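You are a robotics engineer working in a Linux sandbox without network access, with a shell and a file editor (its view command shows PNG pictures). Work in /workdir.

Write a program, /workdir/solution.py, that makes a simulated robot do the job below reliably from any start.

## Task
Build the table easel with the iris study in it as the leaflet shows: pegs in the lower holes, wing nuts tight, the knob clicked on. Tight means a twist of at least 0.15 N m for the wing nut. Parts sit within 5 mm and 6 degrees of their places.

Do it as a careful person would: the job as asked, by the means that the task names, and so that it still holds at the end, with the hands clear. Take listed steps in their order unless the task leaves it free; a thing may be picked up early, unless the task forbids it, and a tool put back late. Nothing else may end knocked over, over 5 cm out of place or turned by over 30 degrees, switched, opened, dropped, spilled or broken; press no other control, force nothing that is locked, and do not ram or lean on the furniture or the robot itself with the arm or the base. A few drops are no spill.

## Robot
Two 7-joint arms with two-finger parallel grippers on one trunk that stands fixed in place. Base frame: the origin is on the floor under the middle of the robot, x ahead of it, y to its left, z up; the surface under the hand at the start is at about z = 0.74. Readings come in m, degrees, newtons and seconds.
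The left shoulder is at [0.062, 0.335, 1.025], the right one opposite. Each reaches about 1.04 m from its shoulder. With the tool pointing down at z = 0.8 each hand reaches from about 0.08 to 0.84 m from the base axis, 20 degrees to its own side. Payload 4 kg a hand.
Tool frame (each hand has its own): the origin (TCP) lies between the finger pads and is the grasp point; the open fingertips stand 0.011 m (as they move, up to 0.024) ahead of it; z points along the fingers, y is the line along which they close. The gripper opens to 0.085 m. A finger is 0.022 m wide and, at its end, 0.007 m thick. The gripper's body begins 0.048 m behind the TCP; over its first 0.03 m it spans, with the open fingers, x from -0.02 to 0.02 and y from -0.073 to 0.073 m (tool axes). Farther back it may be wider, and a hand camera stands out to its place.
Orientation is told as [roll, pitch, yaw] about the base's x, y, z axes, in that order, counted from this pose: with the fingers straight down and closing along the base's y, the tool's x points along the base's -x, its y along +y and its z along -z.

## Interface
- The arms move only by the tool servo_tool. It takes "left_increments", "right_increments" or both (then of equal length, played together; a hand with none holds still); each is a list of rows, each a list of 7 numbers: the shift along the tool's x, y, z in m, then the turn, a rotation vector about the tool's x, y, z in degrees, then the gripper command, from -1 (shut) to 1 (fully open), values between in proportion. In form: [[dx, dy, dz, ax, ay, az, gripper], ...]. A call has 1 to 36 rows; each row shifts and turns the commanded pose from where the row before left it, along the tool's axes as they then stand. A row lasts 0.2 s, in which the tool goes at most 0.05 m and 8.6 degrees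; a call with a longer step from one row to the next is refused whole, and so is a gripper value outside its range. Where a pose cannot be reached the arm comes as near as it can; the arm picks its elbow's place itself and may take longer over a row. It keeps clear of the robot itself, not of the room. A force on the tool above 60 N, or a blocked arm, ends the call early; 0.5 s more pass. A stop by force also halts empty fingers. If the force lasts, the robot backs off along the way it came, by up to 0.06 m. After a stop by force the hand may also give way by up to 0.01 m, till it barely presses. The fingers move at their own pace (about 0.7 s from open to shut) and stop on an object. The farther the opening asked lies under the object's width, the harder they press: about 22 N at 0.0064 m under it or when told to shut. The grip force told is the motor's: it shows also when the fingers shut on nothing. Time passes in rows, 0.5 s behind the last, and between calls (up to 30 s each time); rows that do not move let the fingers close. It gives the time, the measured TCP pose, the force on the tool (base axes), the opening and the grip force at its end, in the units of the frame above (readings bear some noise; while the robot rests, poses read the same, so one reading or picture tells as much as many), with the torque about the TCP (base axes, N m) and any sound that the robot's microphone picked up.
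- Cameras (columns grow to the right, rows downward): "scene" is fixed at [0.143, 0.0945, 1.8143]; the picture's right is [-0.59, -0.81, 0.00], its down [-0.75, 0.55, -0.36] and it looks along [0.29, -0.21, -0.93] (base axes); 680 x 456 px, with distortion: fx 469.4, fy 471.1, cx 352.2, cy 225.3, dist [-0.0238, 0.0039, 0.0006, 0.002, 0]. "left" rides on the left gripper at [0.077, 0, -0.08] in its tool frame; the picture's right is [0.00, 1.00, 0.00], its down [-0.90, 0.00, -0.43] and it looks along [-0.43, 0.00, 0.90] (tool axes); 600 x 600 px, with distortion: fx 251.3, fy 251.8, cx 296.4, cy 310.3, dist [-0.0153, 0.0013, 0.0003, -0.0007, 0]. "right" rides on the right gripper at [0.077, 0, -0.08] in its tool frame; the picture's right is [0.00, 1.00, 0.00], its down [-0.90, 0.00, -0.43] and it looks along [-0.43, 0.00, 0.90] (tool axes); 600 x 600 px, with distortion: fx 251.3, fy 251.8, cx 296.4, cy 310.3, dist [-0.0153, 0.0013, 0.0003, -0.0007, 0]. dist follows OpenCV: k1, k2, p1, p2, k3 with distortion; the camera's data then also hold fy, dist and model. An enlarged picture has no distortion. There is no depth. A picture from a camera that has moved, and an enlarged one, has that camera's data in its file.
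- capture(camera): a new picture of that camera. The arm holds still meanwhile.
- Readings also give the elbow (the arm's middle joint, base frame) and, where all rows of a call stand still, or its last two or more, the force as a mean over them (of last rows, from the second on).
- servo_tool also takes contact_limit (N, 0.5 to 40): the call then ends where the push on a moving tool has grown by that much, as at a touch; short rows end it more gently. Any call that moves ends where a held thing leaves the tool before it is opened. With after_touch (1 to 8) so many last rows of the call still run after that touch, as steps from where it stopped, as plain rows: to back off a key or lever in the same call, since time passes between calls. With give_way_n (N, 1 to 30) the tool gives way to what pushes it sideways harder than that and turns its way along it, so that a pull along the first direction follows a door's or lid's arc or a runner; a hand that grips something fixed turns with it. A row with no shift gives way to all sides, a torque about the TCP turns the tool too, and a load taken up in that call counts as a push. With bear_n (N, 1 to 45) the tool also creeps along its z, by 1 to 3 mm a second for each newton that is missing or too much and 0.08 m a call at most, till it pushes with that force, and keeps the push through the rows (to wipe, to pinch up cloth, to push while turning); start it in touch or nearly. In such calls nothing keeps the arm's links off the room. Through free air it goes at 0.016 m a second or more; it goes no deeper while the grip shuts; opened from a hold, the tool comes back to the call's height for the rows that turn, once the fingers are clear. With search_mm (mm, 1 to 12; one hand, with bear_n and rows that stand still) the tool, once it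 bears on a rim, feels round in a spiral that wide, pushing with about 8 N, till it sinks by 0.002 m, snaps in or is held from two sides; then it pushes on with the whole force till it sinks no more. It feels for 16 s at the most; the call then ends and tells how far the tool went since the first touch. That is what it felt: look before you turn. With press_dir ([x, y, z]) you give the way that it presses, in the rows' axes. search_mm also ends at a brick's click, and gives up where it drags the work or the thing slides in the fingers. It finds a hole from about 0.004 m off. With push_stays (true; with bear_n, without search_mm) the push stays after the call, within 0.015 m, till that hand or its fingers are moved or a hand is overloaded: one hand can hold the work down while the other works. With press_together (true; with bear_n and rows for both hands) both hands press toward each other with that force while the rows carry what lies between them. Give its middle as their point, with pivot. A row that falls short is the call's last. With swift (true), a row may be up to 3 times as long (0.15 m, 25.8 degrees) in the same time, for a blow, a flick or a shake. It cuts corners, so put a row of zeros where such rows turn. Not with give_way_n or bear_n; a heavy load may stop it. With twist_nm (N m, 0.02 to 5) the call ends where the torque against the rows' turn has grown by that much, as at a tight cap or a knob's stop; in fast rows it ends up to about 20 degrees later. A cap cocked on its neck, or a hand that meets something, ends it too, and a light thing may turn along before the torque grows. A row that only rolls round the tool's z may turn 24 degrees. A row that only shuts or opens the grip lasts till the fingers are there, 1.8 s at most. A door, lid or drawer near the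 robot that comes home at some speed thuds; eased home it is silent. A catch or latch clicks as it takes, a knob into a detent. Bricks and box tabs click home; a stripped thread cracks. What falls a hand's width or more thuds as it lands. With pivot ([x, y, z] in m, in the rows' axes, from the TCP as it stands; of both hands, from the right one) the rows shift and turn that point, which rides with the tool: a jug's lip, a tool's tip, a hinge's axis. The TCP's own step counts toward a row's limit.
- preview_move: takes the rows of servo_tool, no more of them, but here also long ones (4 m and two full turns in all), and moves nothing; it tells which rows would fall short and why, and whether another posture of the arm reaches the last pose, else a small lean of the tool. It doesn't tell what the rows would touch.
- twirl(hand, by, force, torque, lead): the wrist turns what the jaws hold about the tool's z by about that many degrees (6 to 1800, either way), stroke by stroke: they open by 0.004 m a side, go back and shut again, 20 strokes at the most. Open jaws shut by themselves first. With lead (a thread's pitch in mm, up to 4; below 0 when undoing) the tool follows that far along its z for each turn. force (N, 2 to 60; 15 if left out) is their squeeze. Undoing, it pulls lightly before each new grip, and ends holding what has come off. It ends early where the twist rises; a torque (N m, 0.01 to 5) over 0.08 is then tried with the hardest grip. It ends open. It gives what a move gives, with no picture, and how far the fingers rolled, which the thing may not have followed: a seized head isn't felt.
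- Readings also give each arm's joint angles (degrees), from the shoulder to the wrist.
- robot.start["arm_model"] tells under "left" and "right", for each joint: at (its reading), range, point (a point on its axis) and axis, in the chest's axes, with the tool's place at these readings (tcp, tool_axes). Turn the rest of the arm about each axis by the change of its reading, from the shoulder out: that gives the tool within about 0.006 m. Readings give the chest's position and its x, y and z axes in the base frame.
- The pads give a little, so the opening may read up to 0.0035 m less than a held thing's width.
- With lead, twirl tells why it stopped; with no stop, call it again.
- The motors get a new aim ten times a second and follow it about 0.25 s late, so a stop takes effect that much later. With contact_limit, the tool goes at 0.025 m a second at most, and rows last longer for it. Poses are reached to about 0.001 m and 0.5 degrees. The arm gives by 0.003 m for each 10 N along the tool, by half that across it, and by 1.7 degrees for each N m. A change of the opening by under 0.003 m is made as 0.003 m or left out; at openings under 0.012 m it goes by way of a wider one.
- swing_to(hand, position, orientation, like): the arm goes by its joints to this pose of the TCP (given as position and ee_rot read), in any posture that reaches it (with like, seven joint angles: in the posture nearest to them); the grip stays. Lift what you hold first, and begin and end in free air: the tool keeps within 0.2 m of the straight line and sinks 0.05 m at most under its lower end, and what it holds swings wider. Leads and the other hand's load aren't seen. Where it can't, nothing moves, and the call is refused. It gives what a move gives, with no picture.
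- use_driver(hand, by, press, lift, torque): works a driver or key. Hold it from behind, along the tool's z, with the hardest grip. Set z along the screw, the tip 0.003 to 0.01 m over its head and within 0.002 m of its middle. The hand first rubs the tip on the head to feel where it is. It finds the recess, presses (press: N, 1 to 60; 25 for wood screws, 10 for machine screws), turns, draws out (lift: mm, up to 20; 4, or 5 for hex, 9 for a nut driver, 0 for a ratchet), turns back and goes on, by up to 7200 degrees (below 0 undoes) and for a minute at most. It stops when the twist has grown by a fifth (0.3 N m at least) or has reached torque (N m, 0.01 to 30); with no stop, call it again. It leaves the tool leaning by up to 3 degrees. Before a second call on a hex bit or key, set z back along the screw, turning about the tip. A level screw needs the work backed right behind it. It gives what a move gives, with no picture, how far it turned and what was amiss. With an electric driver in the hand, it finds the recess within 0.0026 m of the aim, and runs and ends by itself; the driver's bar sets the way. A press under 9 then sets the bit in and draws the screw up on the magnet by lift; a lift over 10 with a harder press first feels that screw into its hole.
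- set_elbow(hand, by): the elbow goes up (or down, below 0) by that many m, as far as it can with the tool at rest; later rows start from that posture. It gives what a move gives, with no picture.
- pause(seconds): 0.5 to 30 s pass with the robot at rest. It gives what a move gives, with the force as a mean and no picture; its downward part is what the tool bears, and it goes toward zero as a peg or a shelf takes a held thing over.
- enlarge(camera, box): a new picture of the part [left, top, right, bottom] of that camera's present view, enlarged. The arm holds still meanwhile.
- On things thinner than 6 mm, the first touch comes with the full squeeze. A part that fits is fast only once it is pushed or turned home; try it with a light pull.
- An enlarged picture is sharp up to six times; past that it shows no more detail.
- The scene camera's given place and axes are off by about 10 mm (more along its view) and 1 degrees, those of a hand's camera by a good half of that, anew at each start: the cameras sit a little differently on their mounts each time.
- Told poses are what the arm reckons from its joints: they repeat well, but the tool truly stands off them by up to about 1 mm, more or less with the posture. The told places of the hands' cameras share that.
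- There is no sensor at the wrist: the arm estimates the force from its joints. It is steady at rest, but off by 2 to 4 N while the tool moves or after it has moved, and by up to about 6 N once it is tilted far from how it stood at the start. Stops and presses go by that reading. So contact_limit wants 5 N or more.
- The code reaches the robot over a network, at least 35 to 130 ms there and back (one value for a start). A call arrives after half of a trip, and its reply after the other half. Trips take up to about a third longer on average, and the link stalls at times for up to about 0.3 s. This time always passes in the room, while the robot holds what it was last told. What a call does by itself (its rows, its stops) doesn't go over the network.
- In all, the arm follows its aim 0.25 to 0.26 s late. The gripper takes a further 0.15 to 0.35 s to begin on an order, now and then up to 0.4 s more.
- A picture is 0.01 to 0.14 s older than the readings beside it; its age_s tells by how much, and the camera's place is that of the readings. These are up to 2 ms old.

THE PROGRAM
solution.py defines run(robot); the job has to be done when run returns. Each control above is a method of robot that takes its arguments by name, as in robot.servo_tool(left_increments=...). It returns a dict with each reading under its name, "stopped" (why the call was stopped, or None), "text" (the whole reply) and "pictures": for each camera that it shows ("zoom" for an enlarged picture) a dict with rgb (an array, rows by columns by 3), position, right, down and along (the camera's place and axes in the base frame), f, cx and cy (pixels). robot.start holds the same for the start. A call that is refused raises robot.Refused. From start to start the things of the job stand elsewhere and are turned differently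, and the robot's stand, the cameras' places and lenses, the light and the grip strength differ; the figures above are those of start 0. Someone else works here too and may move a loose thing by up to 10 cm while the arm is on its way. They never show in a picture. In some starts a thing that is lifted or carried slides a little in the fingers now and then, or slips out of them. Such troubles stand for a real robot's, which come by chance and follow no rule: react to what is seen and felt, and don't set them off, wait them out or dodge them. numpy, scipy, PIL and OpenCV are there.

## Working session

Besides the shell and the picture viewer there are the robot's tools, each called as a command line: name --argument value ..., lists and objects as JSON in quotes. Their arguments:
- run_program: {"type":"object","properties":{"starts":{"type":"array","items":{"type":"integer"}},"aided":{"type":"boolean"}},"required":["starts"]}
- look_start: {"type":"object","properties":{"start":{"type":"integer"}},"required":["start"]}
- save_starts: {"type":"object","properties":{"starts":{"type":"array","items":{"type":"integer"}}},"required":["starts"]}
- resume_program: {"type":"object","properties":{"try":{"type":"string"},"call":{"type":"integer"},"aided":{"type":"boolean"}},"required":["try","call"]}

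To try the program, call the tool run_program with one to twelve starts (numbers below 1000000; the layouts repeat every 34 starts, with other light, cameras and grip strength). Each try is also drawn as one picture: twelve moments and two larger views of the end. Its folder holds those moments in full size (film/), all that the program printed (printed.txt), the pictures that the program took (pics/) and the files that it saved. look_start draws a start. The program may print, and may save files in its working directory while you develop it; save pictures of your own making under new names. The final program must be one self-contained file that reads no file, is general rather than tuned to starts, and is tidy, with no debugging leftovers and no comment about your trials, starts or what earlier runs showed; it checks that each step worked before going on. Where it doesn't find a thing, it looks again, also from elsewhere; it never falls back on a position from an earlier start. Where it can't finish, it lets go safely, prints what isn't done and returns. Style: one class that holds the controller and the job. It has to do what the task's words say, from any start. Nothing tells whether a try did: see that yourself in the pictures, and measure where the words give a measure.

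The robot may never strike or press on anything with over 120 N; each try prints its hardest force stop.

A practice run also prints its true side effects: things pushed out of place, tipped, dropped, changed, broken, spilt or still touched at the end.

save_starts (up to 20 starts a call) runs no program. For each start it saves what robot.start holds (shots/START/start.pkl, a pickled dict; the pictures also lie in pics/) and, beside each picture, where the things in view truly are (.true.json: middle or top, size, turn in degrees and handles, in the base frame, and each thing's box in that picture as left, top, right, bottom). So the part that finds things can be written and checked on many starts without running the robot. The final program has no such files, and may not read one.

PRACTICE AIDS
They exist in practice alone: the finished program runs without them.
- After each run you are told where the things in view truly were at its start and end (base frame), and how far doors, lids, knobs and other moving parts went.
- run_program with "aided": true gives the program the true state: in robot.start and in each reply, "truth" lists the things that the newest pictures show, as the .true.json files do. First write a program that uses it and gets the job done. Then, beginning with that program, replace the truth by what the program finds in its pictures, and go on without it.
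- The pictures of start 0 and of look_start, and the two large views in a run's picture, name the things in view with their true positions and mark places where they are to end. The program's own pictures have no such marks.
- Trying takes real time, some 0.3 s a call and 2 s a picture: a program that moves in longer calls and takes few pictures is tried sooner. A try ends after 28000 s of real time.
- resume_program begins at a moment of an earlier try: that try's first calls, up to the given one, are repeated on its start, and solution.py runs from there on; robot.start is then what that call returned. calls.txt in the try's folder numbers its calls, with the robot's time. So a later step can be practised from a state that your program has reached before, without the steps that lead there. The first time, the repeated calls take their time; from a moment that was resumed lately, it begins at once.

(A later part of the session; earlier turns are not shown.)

```bash
cd /workdir && cat src/d_parts.py src/q_calib.py dev/log.py
```

```text
# ---------------------------------------------------------------- the parts

def pair(make):
    """What make gives for the left and for the right side, in one list."""
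    return [thing for side in (-1, 1) for thing in make(side)]


def bores(radius, height):
    return pair(lambda s: ring((70 * s, 0, 0), 2, radius, -1, True) + ring((70 * s, 0, height), 2, radius, 1, True))


def slot(floor=-1):
    return block(25, 11, (floor, 60))


def kind(form, tone, rests, grips, turns=1, heavy=False):
    """A kind of part.

    rests names the axes that may point up as it lies loose, the usual one first. grips lists the
    closing axis and the block between the pads, with 'round' where they touch it along a line only.
    Turned about its z by a turns-th of a circle, it is the same.
    """
    ups = {'z': np.eye(4), '-z': turn('x', 180), 'y': turn('x', 90), '-y': turn('x', -90),
           'x': turn('y', -90), '-x': turn('y', 90)}
    lying = []
    for name in rests.split():
        outline = apply(ups[name], corners(form.bounds))
        lying.append(shift(*-outline.mean(0)[:2], -outline[:, 2].min()) @ ups[name])
    return Record(form=form, tone=tone, rests=lying, layings=[(rest, np.eye(4)) for rest in lying], grips=grips,
                  heavy=heavy, grasps=None,
                  small=np.ptp(form.bounds, axis=1).max() < 0.04,
                  alike=np.array([turn('z', 360 * i / turns) for i in range(turns)]))


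WING = [(6.5, 1.65), (11.9, 4.1), (16.8, 12.9), (15.9, 17.8), (11.3, 17.8), (6.2, 10.1)]
KINDS = {
    'sole': kind(shape([block(210, 50, (0, 28))],
                       [slot(8)] + pair(lambda s: [block((70 * s - 15.5, 70 * s + 15.5), 60, (12, 40))])),
                 'dark', 'z -z y', [('y', block(100, 50, (0, 28))), ('z', block(100, 50, (0, 28)))], 2, heavy=True),
    'foot': kind(shape([block(30, (-85, 75), (0, 20)), block(30, 72, (0, 52))],
                       [block(40, 51, (-1, 12)), block(19, 19, (-1, 60))], [(0, -66, 20, 32.5, 4)],
                       ring((0, -66, 33.5), 2, 3.3, 1) + ring((0, -66, 20), 2, 4, 1, convex=False), fillet=0.6),
                 'light', 'z x -x -z', [('x', block(30, 72, (12, 52))), ('y', block(30, 72, (20, 52)))]),
    'upright': kind(shape([block(18, 18, (0, 178))], [], [(0, 0, 178, 201, 3)],
                          pair(lambda s: ring((0, 9 * s, 58), 1, 4.4, s, True) + ring((0, 9 * s, 86), 1, 4.4, s, True))
                          + ring((0, 0, 201), 2, 2, 1), fillet=0.3),
                    'light', '-y x', [('x', block(18, 18, (0, 178))), ('y', block(18, 18, (0, 178)))], 2),
    'peg': kind(shape(rods=[(0, 0, 0, 19, 7), (0, 0, -16, 0, 4)], extra=[block(4, 4, (-17, 20))],
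                      lines=ring((0, 0, 0), 2, 7, -1) + ring((0, 0, 20), 2, 6, 1) + ring((0, 0, -17), 2, 3, -1)),
                'dark', 'y -z', [('x', block(14, 14, (0, 19)), 'round')], 12),
    'trough': kind(shape([block(176, 34, (0, 16))], [block(116, 24, (5, 30))], lines=bores(4.6, 16), fillet=0.3),
                   'light', 'z -z y', [('y', block(176, 34, (0, 16))), ('z', block(176, 34, (0, 16)))], 2),
    'ledge': kind(shape([block(190, (-40, 18), (0, 16))], [slot(), block(108, (-28, -14.4), (5, 30))]
                        + pair(lambda s: [block((70 * s - 9.5, 70 * s + 9.5), 19, 60)]), fillet=0.3),
                  'light', 'z -z y -y', [('y', block(190, (-40, 18), (0, 16))), ('z', block(190, (-40, 18), (0, 16)))]),
    'rail': kind(shape([block(176, 28.5, (0, 12))], [slot()], lines=bores(3.87, 12), fillet=0.3),
                 'light', 'z y', [('y', block(176, 28.5, (0, 12))), ('z', block(176, 28.5, (0, 12)))], 2),
    'nut': kind(shape(rods=[(0, 0, 0, 9.15, 6.5)],
                      extra=pair(lambda s: [block(sorted((6.5 * s, 12.8 * s)), 2.5, (3, 12)),
                                            block(sorted((10.2 * s, 16.9 * s)), 2.5, (9, 17.8))]),
                      lines=ring((0, 0, 0), 2, 6.5, -1) + ring((0, 0, 9.15), 2, 6.5, 1)
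                      + pair(lambda s: plate([(s * x, z) for x, z in WING][::s], 2.5))),
                'brass', 'y z', [], 2),
    'mast': kind(shape([block(24, 10, (0, 248))], [], [(0, 0, 248, 257, 3)], ring((0, 0, 257), 2, 2.5, 1), fillet=0.7),
                 'light', 'x y', [('y', block(24, 10, (0, 248))), ('x', block(24, 10, (0, 248)))], 2),
    'study': kind(shape([block(100, 12, (0, 147))], fillet=0.3),
                  'paper', 'z -y y x -x', [('y', block(100, 12, (121, 147)))]),
    'clamp': kind(shape([block(52, (-35, 12), (0, 18))], [block(25.5, 11.5, 60), block(60, (-28.6, -13.5), (-1, 5))],
                        fillet=0.7),
                  'light', 'z -z y -y x -x', [('x', block(52, (-35, 12), (0, 18))), ('y', block(52, (-35, 12), (0, 18))),
                                              ('z', block(52, (-35, 12), (0, 18)))]),
    'knob': kind(shape(rods=[(0, 0, 0, 13, 11)], extra=[block(8, 8, (0, 16))],
                       lines=ring((0, 0, 0), 2, 11, -1), contours=ring((0, 0, 13), 2, 11, 1)),
                 'dark', 'z -z y', [('x', block(22, 22, (0, 13)), 'round')], 12),
}
FINGER_ROOM = 0.007
WEAK = 3.5

# Let go on its side, a wing nut may tip onto its wings. From a lean it rights itself on its base.
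NUT_PITCH = 31
KINDS['nut'].rests.append(KINDS['nut'].rests[0] @ about((0, -0.0065, 0.00915), turn('x', NUT_PITCH)))
KINDS['nut'].layings = [(KINDS['nut'].rests[1], about((0, -0.0065 * side, 0), turn('x', 32 * side)))
                        for side in (0, 1, -1)] + KINDS['nut'].layings[:1]


def block_pinches(sort):
    """Yields the pinches of a part's grips: the pose of the fingertips' middle, the width and the cost."""
    for name, box, *touch in sort.grips:
        closing = 'xyz'.index(name)
        short, long = sorted({0, 1, 2} - {closing}, key=lambda a: box[a, 1] - box[a, 0])
        if touch:
            short, long = 1 - closing, 2
        size = box[:, 1] - box[:, 0]
        spots = np.tile(box.mean(1), (int(size[long] / 0.002) + 1, 1 if touch else int(size[short] / 0.002) + 1, 1))
        spots[..., long] += np.linspace(-0.48, 0.48, spots.shape[0])[:, None] * size[long]
        spots[..., short] += 0 if touch else np.linspace(-0.45, 0.45, spots.shape[1]) * size[short]
        spots = spots.reshape(-1, 3)
        full = min(len(spots), 11 if touch else 110)
        pace, brim = np.clip(size[long] / 8, 0.0015, 0.012), 0.003 if touch else 1e-9
        for angle in np.radians(np.arange(0, 360, 15)):
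            z = np.cos(angle) * np.eye(3)[long] + np.sin(angle) * np.eye(3)[short]
            rotation = np.stack([np.cross(np.eye(3)[closing], z), np.eye(3)[closing], z], 1)
            depths = [np.sign(z[short]) * (size[short] / 2 - spare - 0.011 * abs(z[long]))
                      for spare in (0.0022, 0.006, 0.013, 0.022)] if abs(z[short]) > 0.01 else [0.0]
            for depth, along in itertools.product(depths, np.arange(-size[long] / 2 - 0.006, size[long] / 2 + 0.01, pace)):
                tip = box.mean(1) + depth * np.eye(3)[short] + along * np.eye(3)[long]
                seen = (spots - tip) @ rotation
                held = np.clip(np.min([0.011 - np.abs(seen[:, 0]), -seen[:, 2], seen[:, 2] + 0.034], 0) / brim, 0, 1)
                if held.sum() >= (3.5 if touch else 0.45 * min(full, 60)):
                    lever = np.linalg.norm(np.delete(held @ spots / held.sum() - sort.form.middle, closing))
                    yield (frame(rotation, tip), size[closing],
                           2 * (1 - min(held.sum() / full, 1)) + (lever / (0.012 if sort.heavy else 0.09)) ** 2)


def corner_pinches(mouth, gap):
    """Yields the leaning pinches that dip a corner of the pads into a gap, with its mouth's y along the closing."""
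    for lean in np.radians([30, 45, 60, -30, -45, -60]):
        depth = min((gap - 0.0032) * abs(np.sin(2 * lean)) / 2, 0.0058)
        yield (mouth @ shift(-depth / np.tan(2 * lean), 0, -depth) @ turn('y', -np.degrees(lean))
               @ shift(0.011 * np.sign(lean)) @ frame(FINGERS_DOWN))


def wall_pinches(x, y, z, gap, width):
    """Yields the pinches, lengthwise, from a gap in a part's top; they serve where a plain one is out of reach."""
    for side in (-1, 1):
        for pinch in corner_pinches(shift(side * x * MM, y * MM, z * MM) @ turn('z', 90), gap * MM):
            yield pinch, width * MM, WEAK


def nut_pinches():
    """Yields the pinches of a wing nut: its boss from above or by its faces, and its wing tips."""
    yield frame(FINGERS_DOWN, (0, 0, 0.0027)), 0.013, 0.0
    for side in (0, 180):
        tips = turn('z', side) @ frame([[0, 1, 0], [0, 0, -1], [-1, 0, 0]], (0, 0, 0.0135))
        for (pitch, depth, cost), lean in itertools.product(((0, 0.0056, 0), (NUT_PITCH, 0.0024, 1.5)), range(-60, 61, 15)):
            margin = depth / (np.cos(np.radians(lean)) + abs(np.sin(np.radians(lean))))
            yield (tips @ turn('y', lean - pitch) @ shift(np.sign(lean) * (0.011 - margin), 0, margin), 0.034,
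                   min(cost + (lean / 30) ** 2, 3.9))
        for pinch in corner_pinches(turn('z', side) @ shift(0, 0.00125, 0.0046) @ turn('x', -90), 0.0118):
            yield pinch, 0.0092, WEAK


def grasps_of(sort):
    """All the ways to pinch a kind of part: tool poses in its frame, widths, the hand's boxes and costs."""
    if sort.grasps is not None:
        return sort.grasps
    special = {'nut': nut_pinches(), 'ledge': wall_pinches(74.5, -21.2, 16, 13.6, 41),
               'sole': wall_pinches(33.5, 0, 28, 11, 42)}
    pinches = [*block_pinches(sort), *(pinch for name in special if KINDS[name] is sort for pinch in special[name])]
    found = [(pinch @ shift(0, 0, -fingertip(width)) @ turn('z', flip), width, cost)
             for pinch, width, cost in pinches for flip in (0, 180)]
    tools, widths, costs = map(np.array, zip(*found))
    boxes = np.array([hand_boxes(w, FINGER_ROOM) for w in np.unique(widths)])[np.unique(widths, return_inverse=True)[1]]
    fine = (costs < 4) & (clearance(placed(boxes, tools), placed(sort.form.body, np.eye(4))[0], 0.001) > -0.0003)
    fine = np.nonzero(fine)[0][np.argsort(costs[fine], kind='stable')]
    copies = sort.alike[:max(len(sort.alike) // 2, 1)]
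    index = np.repeat(fine, len(copies))
    sort.grasps = Record(tool=(copies @ tools[fine, None]).reshape(-1, 4, 4), width=widths[index],
                         boxes=boxes[index], cost=costs[index])
    return sort.grasps


def step(name, seat, mates, leads, sights=(), stands=np.eye(4), slack=5.0):
    """A step of the leaflet, in the sole's frame and in mm.

    mates are the earlier steps whose parts take this one, each with the point where it enters. leads
    are the offsets that the part passes, counted back from its seat; sights its points that have to be seen.
    Within the slack of its seat, nothing is left that the part could catch on.
    """
    return Record(name=name, seat=shift(*np.array(seat) * MM) @ stands, leads=np.array(leads) * MM, slack=slack * MM,
                  mates=[(number, np.array(point) * MM) for number, point in mates], sights=np.array(sights) * MM)


SIDES = ((0, -70), (1, 70))
LEAFLET = (
    [step('sole', (0, 0, 0), [], [(0, 0, 70)])]
    + [step('foot', (x, 0, 0), [(0, (x, 0, 28))], [(0, 0, 22), (0, 0, 50)]) for _, x in SIDES]
    + [step('upright', (x, 0, 12), [(1 + i, (x, 0, 52))], [(0, 0, 46), (0, 0, 66)], [(0, 0, 0), (0, 0, -20)])
       for i, x in SIDES]
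    + [step('peg', (x, -9, 70), [(3 + i, (x, -9, 70))], [(0, -23, 0), (0, -45, 0)], [(0, 0, -25)], turn('x', 90), 2.5)
       for i, x in SIDES]
    + [step('trough', (0, -66, 20), [(1 + i, (x, -66, 33)) for i, x in SIDES], [(0, 0, 19), (0, -15, 45)]),
       step('ledge', (0, 0, 77), [(3 + i, (x, 0, 190)) for i, x in SIDES], [(0, 0, 142), (0, 0, 162)]),
       step('rail', (0, 0, 190), [(3 + i, (x, 0, 213)) for i, x in SIDES], [(0, 0, 29), (0, 0, 49)])]
    + [step('nut', (x, 0, 207.8), [(3 + i, (x, 0, 213))], [(0, 0, 12), (0, 0, 35)], slack=2.6) for i, x in SIDES]
    + [step('mast', (0, 0, 8), [(9, (0, 0, 202))], [(0, 0, 200), (0, 0, 220)], [(0, 0, 0), (0, 0, -20)]),
       step('study', (0, -21.2, 82), [(8, (0, -21.2, 93))], [(0, 0, 17), (0, -40, 35)]),
       step('clamp', (0, 0, 224), [(12, (0, 0, 256))], [(0, 0, 47), (0, 0, 67)], slack=2.6),
       step('knob', (0, 0, 256), [(12, (0, 0, 265))], [(0, 0, 15), (0, 0, 35)])])
STUDY = 13
PEGS = slice(5, 7)
PEG_CHECKS = (12, 16)

# How far a part may be off its seat: along x, y and z in mm, and about them in degrees.
PLAY = {'sole': (1.5, 1.5, 0.8, 0.15, 0.15, 0.6), 'foot': (0.35, 0.35, 0.05, 0, 0, 0.5),
        'upright': (0.5, 0.5, 0.1, 0.4, 0.4, 1.5), 'peg': (1, 1, 1, 0, 0, 0), 'trough': (0.7, 0.7, 0.2, 0, 0, 0.4),
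        'ledge': (1, 1, 0.5, 0.7, 0.4, 0.5), 'rail': (1.5, 1.5, 0.2, 0.3, 0.2, 0.6), 'nut': (1, 1, 0.5, 0, 0, 5),
        'mast': (0.5, 0.5, 0.1, 0.3, 0.3, 2), 'study': (3, 0.6, 0.5, 1, 0.3, 0.6), 'clamp': (1.5, 1.5, 1, 2, 1, 1.5),
        'knob': (1.5, 1.5, 1, 0, 0, 0)}

    def viewpoint(self, hands, point, distance, unlike=(), slants=(0, 20, 40)):
        """A hand, and a free pose and posture for it, that shows a point well from that far; None if there is none.

        The tool is turned by 80 degrees at least from the poses in unlike.
        """
        best = Record(cost=np.inf)
        for hand in hands:
            sight = hand.camera[:3, :3] @ unit((0, -0.3, 1))
            tools, costs = [], []
            for slant, yaw in itertools.product(slants, range(0, 360, 30)):
                for side in range(0, 360, 45) if slant else (0,):
                    tool = turn((np.cos(np.radians(side)), np.sin(np.radians(side)), 0), slant) @ turn('z', yaw)
                    tool = tool @ frame(FINGERS_DOWN)
                    tool[:3, 3] = point - tool[:3, :3] @ (hand.camera[:3, 3] + sight * distance)
                    if all(apart(tool, pose)[1] >= 80 for pose in unlike):
                        tools.append(tool)
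                        costs.append(slant / 25)
            if not tools:
                continue
            tools = np.array(tools)
            joints = postures(hand.arm, tools)
            cost = strain(hand.arm, joints) + np.abs(np.nan_to_num(joints) - self.joints(hand)).max(2) / 120
            boxes = placed(hand_boxes(WIDE_OPEN), tools)
            free = (clearance(boxes, self.obstacles(hand.load)) > 0.03) & (lowest(boxes) > self.height + 0.03)
            cost += np.where(free, costs, np.inf)[:, None]
            i, k = np.unravel_index(cost.argmin(), cost.shape)
            if cost[i, k] < best.cost:
                best = Record(cost=cost[i, k], hand=hand, pose=tools[i], joints=joints[i, k])
        return best if np.isfinite(best.cost) else None

    def look_around(self, hands, point, distance, slants=((0, 20, 40),)):
        """Views of a point from above, one for each set of slants, each from another side."""
        views, poses = [], []
        for choice in slants:
            spot = self.viewpoint(hands, point, distance, poses, choice)
            if spot is None:
                continue
            poses.append(spot.pose)
            try:
                self.bring(spot.hand, spot.pose, spot.joints)
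            except Trouble as trouble:
                print(f'A look is left out: {trouble}.')
                continue
            if spot.hand.opening < 0.06:
                self.set_jaws(spot.hand, WIDE_OPEN)
            camera = spot.pose @ spot.hand.camera
            views.append(self.picture(spot.hand, apply(camera, [(-0.7, -1.0, 1), (0.7, 0.4, 1)]), 0))
        return views

    def displacement(self, view, parts):
        """How far from their places, all alike, the parts appear in a view."""
        offsets = plane_grid(np.zeros(3), 0.075, 0.0025).reshape(-1, 3)
        stuffs = {tone: foreground(view, tone, (), self.height) for tone in {part.sort.tone for part in parts}}
        scores = -np.linalg.norm(offsets, axis=1)
        for part in parts:
            outline = outline_of(part.sort, part.pose)
            seen = apply(inverse(view.pose), outline.points + offsets[:, None, None])
            scores += np.nan_to_num(contrasts(look_up(view, stuffs[part.sort.tone], seen))) @ outline.weights
        return offsets[scores > scores.max() - 0.03 * len(parts)].mean(0)

    def calibrate(self, views, rough):
        """Fits together how the cameras sit on their mounts and where the loose parts lie."""
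        parts = [part for part in self.loose() if not part.sort.small]
        cameras = [hand for hand in (None, *self.hands) if any(view.hand is hand for view in views)]
        spreads = [s for hand in cameras for s in np.array([6, 6, 12, 10, 10, 10]) * (MM if hand else 2 * MM)]
        spreads += [s for view in views for s in ([0.0003] * 3 + [0.0006] * 3 if view.hand else [1e-6] * 6)]
        spreads += [0.02, 0.02, 0.03] + [0.003, 0.003, 0.05] * len(parts)
        middles = [self.centre(part) for part in parts]
        mounts, poses = {}, {}

        def arrange(numbers):
            sixes, threes = np.split(numbers, [6 * (len(cameras) + len(views))])
            sixes, threes = sixes.reshape(-1, 6), threes.reshape(-1, 3)
            common = about(np.mean(middles, 0), nudge((*threes[0, :2], 0, 0, 0, threes[0, 2])))
            for part, middle, (x, y, yaw) in zip(parts, middles, threes[1:]):
                poses[id(part)] = common @ about(middle, nudge((x, y, 0, 0, 0, yaw))) @ part.pose
            for hand, six in zip(cameras, sixes):
                mounts[id(hand)] = (hand.mount if hand else self.scene_mount) @ nudge(six)
            eyes = [view.told @ nudge(six) @ mounts[id(view.hand)] for view, six in zip(views, sixes[len(cameras):])]
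            return [(part, views[i], eyes[i], part.sort.form, poses[id(part)]) for i, part in pairs]

        def others(part, _):
            return [(each.sort.form.solids, poses[id(each)], -0.0004) for each in parts
                    if each is not part and np.linalg.norm(each.pose[:3, 3] - part.pose[:3, 3]) < 0.25]

        pairs = [(i, part) for i, view in enumerate(views) for part in parts
                 if len(edge_samples(view, part.sort.form, part.pose).uv) > 12]
        start = np.zeros(len(spreads))
        for i, view in enumerate(views if rough else (), len(cameras)):
            start[6 * i:6 * i + 3] = -self.displacement(view, parts) @ view.told[:3, :3]
        result = fit(arrange, spreads, [10, 8, 6, 4, 3, 2][0 if rough else 3:], others, start)
        arrange(result.numbers)
        for part in parts:
            part.pose = poses[id(part)]
        for hand in filter(None, cameras):
            hand.mount = mounts[id(hand)]
        self.scene_mount = mounts.get(id(None), self.scene_mount)
        for view in views:
            view.pose, view.maps = view.told @ mounts[id(view.hand)], {}
        return result

import traceback,sys
np.set_printoptions(suppress=True,linewidth=220)
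_fit=fit
LAST=[None]; T0=time.time()
def fit(arrange,spread,reaches,others,start=None):
    r=_fit(arrange,spread,reaches,others,start); r.sights=[(v,cam,f,T,others(k,v)) for k,v,cam,f,T in arrange(r.numbers)]; LAST[0]=r; return r
_Base=EaselBuilder
WALL=4500
STOP_AT=99
class Quit(BaseException): pass
class EaselBuilder(_Base):
    calls=0; truth=(); resumed=False; quit=False
    def __init__(s,robot):
        if 'arm_model' in robot.start and len(robot.start.get('pictures',{}))==3 and robot.start['time']<.1: super().__init__(robot)
        else:
            load_state(s,open('/workdir/dev/resume.txt').read().strip()); s.robot=robot; s.resumed=True
            if 'left_position' in robot.start: s.reply=robot.start
    def survey(s):
        if s.resumed: s.resumed=False; return
        try: s.tb(super().survey)
        finally:
            s.log('survey done; missing',[p.name for p in s.missing()],'mounts',*[np.r_[h.mount[:3,3]*1e3,np.degrees(rotation_vector(h.mount[:3,:3]))] for h in s.hands])
    def log(s,*a):
        print(f"[{s.reply['time']:.0f} #{s.calls}]",*[np.round(x,2) if isinstance(x,(np.ndarray,float)) else x for x in a])
    def call(s,control,**a):
        if time.time()-T0>WALL and not s.quit:
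            s.quit=True; s.log('WALL LIMIT'); raise Quit()
        s.calls+=1; r=super().call(control,**a)
        if 'truth' in r: s.truth=r['truth']; s.watch()
        extra=[l for l in r['text'].split('\n') if not l.startswith(('left_','right_','chest','time','left joints','right joints'))]
        if control not in('enlarge','capture') and (r['stopped'] or 'heard' in r['text'] or 'short' in r['text']):
            h=s.hands['right_increments' in a or a.get('hand')=='right']
            s.log('    call',control,[f.name for f in traceback.extract_stack()[-6:-1] if f.name not in('call','follow','go')][-3:],'F',s.reading(h,'force'),str(r['stopped'])[:70],re.findall('heard:[^\n]*',r['text']),[l[:200] for l in extra if 'short' in l])
        return r
    def watch(s):
        if s.site is None or s.done<6: return
        s.pegs=getattr(s,'pegs',{})
        for k in s.truth:
            if k['name'] in('ledge peg','picture ledge'):
                c=apply(inverse(s.site),k['centre'])*1e3; key=k['name'],k['name']=='ledge peg' and c[0]>0
                v=np.r_[c,(k['yaw']-heading(s.site[:3,0])+90)%180-90,k['tilt']]
                if 55<c[2]<90 and abs(c[1])<30 and (key not in s.pegs or abs(v[2]-s.pegs[key][2])>.9 or abs(v[3:]-s.pegs[key][3:]).max()>2.5):
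                    s.pegs[key]=v; s.log('    TRUE',k['name'],v.round(1))
    def draw(s,r,tag):
        views={id(v):v for v,*_ in r.sights}
        for i,v in enumerate(views.values()):
            old=v.pose; v.pose=next(c for vv,c,*_ in r.sights if vv is v)
            cv2.imwrite(f'f{s.calls:04d}_{tag}{i or ""}.jpg',draw_fit(v,[(f,T,o) for vv,_,f,T,o in r.sights if vv is v],label=f'{tag} t={s.reply["time"]:.0f} n={r.count} {r.share:.2f}'),[cv2.IMWRITE_JPEG_QUALITY,88]); v.pose=old
    def terr(s,p):
        c=s.centre(p); T=[(np.array(k['centre'])-c) for k in s.truth if TRUE_NAMES.get(k['name'])==p.name]
        return min(T,key=np.linalg.norm)*1e3 if T else ''
    def advance(s):
        dump_state(s,f'state{s.calls}.pkl'); t=time.process_time()
        if s.done>=STOP_AT: raise Quit()
        try: super().advance()
        except Trouble: raise
        except Exception: s.bug()
    def choose_site(s):
        t=time.process_time(); super().choose_site(); s.log('site',s.site[:2,3],heading(s.site[:3,0]),'done',s.done,'cpu',time.process_time()-t)
    def plan(s):
        t=time.process_time(); m=super().plan()
        if m.tool is None: s.log('PLAN shove',m.part.name,m.hand.name,float(m.cost),tdesc(m.way[1]),tdesc(m.way[2])); return m
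        s.log('PLAN',s.done,m.part.name,m.hand.name,'seat' if m.step else 'stage',float(m.cost),'w',round(m.width*1e3),tdesc(m.part.pose@m.tool),'|',tdesc(m.goal@m.tool),'cpu',time.process_time()-t); return m
    def rated(s,name,pose,views,sag=0.,without=None):
        g=super().rated(name,pose,views,sag,without); who=sys._getframe(1).f_code.co_name
        if sys._getframe(3).f_code.co_name=='look_over' or sys._getframe(2).f_code.co_name=='look_over' and who!='verify':
            g.fit=LAST[0]; g.was=pose; s.gs.append(g)
        elif who=='verify':
            s.vs.append(f"{name} {g.mark:.2f}" if g.sighted else f"({name} {g.share:.2f})")
        return g
    def likeliest(s,p,views,sag=0.):
        s.gs=[]; g=super().likeliest(p,views,sag)
        if s.gs: s.log('  look',p.name,'mark',g.mark,g.sighted,'share',float(g.share),'scores',[round(x.score) for x in s.gs],'up',g.pose[2,:3],'moved',(g.pose-g.was)[:2,3]*1e3,apart(g.pose,g.was)[1],'true',s.terr(g)); s.draw(g.fit,'look_'+p.name)
        return g
    def verify(s,view,parts,least):
        s.vs=[]; super().verify(view,parts,least)
        if parts: s.log('  verify',view.camera,', '.join(s.vs))
    def detect(s,view,views,least,any_way=False,sag=0.):
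        before=s.missing(); t=time.process_time(); super().detect(view,views,least,any_way,sag)
        new=[p for p in before if p.pose is not None]
        if before and (new or any_way): s.log('  detect',view.camera,least,[(p.name,np.round(s.centre(p),3).tolist()) for p in new],'cpu',time.process_time()-t)
    def lose(s,p):
        if sys._getframe(1).f_code.co_name!='survey': s.log('  LOSE',p.name,sys._getframe(1).f_code.co_name)
        super().lose(p)
    def calibrate(s,views,rough):
        r=super().calibrate(views,rough); s.log('calibrate',r.count,float(r.share)); return r
    def check_hold(s,h,*a):
        old=h.hold; v=super().check_hold(h,*a); d=old@inverse(h.hold); d=h.hold@inverse(old)
        s.log('  hold',bool(v),s.rr.count,float(s.rr.share),'slid',(apply(h.hold,h.load.sort.form.middle)-apply(old,h.load.sort.form.middle))*1e3,np.degrees(rotation_vector(d[:3,:3])),'true',s.terr(h.load)); s.draw(s.rr,'hold_'+h.load.name); return v
    def refit(s,views,parts,*a):
        s.rr=super().refit(views,parts,*a)
        if sys._getframe(1).f_code.co_name not in('fit_hold','see_from_above'): s.log('  easel',s.rr.count,float(s.rr.share),s.rr.numbers*1e3); s.draw(s.rr,'easel')
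        return s.rr
    def measure(s,m,*a):
        r=super().measure(m,*a); off=inverse(s.target(m.step)@m.step.seat@m.turn)@m.part.pose; R=(m.step.seat@m.turn)[:3,:3]
        s.log('  meas',sys._getframe(1).f_code.co_name,'off',R@off[:3,3]*1e3,R@np.degrees(rotation_vector(off[:3,:3])),'part',np.array(r.seen[id(m.part)]),'mates',*[np.array(r.seen[id(s.parts[n])]) for n,_ in m.step.mates],'F',s.reading(m.hand,'force')); s.draw(r,'meas_'+m.part.name); return r
    def peek(s,m):
        s.log('  insight',np.linalg.eigvalsh(s.insight(m,m.hand.aim)).ravel()); super().peek(m)
    def fit_hold(s,h,view):
        who=sys._getframe(1).f_code.co_name; old=h.hold; ok=super().fit_hold(h,view)
        if who=='measure':
            d=h.hold@inverse(old); s.log('  REHOLD',ok,s.rr.count,float(s.rr.share),(apply(h.hold,h.load.sort.form.middle)-apply(old,h.load.sort.form.middle))*1e3,np.degrees(rotation_vector(d[:3,:3]))); s.draw(s.rr,'rehold_'+h.load.name)
        return ok
    def slanted(s,m,end,offset,heights):
        if heights is not LEDGE_SLANTS[end]: s.log('  slant',end,s.across(m.step)[0]@offset*1e3,heights,'holes now',*[s.site[:3,:3].T@o*1e3-(0,0,113) for o in s.off_entries(m)],'tops',*[apply(inverse(s.site)@s.parts[n].pose,(0,0,.178))[:2]*1e3 for n in(3,4)])
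        return super().slanted(m,end,offset,heights)
    def push(s,h,pose):
        left=super().push(h,pose)
        if left>.0015: s.log('  push',sys._getframe(1).f_code.co_name,'left',left*1e3,'F',s.reading(h,'force'))
        return left
    def is_seated(s,views):
        ok=super().is_seated(views); p=s.built()[-1]; st=LEAFLET[s.done-1]; d=inverse(s.site@st.seat)@p.pose
        s.log('  seated',ok,p.name,np.array(LAST[0].seen[id(p)]),st.seat[:3,:3]@d[:3,3]*1e3,np.degrees(rotation_vector(d[:3,:3])),'true',s.terr(p)); s.draw(LAST[0],'seated_'+p.name); return ok
    def see_from_above(s,h,p):
        try: z=super().see_from_above(h,p); s.log('  above',p.name,np.array(s.rr.seen[id(p)]),z*1e3,s.rr.numbers[:4]*1e3,'true',s.terr(p)); return z
        finally: s.draw(s.rr,'above_'+p.name)
    def twist(s,h,rows,**o):
        st=super().twist(h,rows,**o)
        s.log('    twist',round(st[0]),'q7',float(s.joints(h)[6]),'sq',float(s.reading(h,'gripper_force')),'open',float(s.reading(h,'opening'))*1e3,'T',s.reading(h,'wrist_torque')); return st
    def follow(s,h,poses,**o):
        st=super().follow(h,poses,**o); d,a=apart(s.tool(h),poses[-1])
        if not st and (d>.003 or a>2): s.log('    OFF',[f.name for f in traceback.extract_stack()[-5:-1]],d*1e3,a,'F',s.reading(h,'force'),s.joints(h),s.reply['text'].split('\n')[0][:200])
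        return st
    def swing(s,h,pose,joints,splits=2):
        s.log('    swing',splits,h.name,np.round(s.joints(h)),'->',np.round(joints),'load' if h.load else ''); super().swing(h,pose,joints,splits)
    def tb(s,f,*a):
        try: return f(*a)
        except Trouble: raise
        except Exception: s.bug()
    def review(s): s.log('REVIEW'); s.tb(super().review)
    def back_off(s): s.tb(super().back_off)
    def finish(s):
        dump_state(s,f'state{s.calls}.pkl'); super().finish(); s.log('END cpu',time.process_time(),'wall',time.time()-T0,'MB',__import__('resource').getrusage(0).ru_maxrss//1024)
    def build(s):
        try: super().build()
        except Quit: pass
    def peg_pusher(s,peg,dip,ar):
        t=time.process_time(); st=super().peg_pusher(peg,dip,ar)
        if s.done<6: return st
        s.log('PUSHER',dip,None if st is None else (st.hand.name,st.opening,round(float(st.cost),1),tdesc(s.site@st.way[2])),'cpu',time.process_time()-t); s.pegs={}; return st
    def push_home(s,peg):
        a=s.site
        try: super().push_home(peg)
        finally: s.log('  pushed; easel moved',apply(inverse(a)@s.site,LEAFLET[s.number(peg)].seat[:3,3])*1e3-LEAFLET[s.number(peg)].seat[:3,3]*1e3,apart(a,s.site)[1]); s.pegs={}; s.watch()
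    def drive(s,m,offset):
        sides,out=s.across(m.step); s.log('  drive',m.part.name,'offset',sides@offset*1e3,'is',sides@s.off_seat(m)*1e3,'aim-tool',sides@(m.hand.aim-s.tool(m.hand))[:3,3]*1e3,'true',s.truth_off(m))
        c=super().drive(m,offset)
        if c is not None: s.log('  caught',sides@c*1e3,float(out@c*1e3))
        return c
    def truth_off(s,m):
        """true lateral offset of the held part from its mate, if both are listed"""
        def near(p):
            T=[np.array(k['centre']) for k in s.truth if TRUE_NAMES.get(k['name'])==p.name]
            return (min(T,key=lambda c:np.linalg.norm(c-s.centre(p)))-s.centre(p)) if T else None
        a,b=near(m.part),near(s.parts[m.step.mates[0][0]])
        return '' if a is None or b is None else s.across(m.step)[0]@(a-b)*1e3
    bugs=0
    def bug(s):
        traceback.print_exc(file=sys.stdout); s.bugs+=1
        if s.bugs>=2 and not s.quit: s.quit=True; raise Quit()
        raise
```

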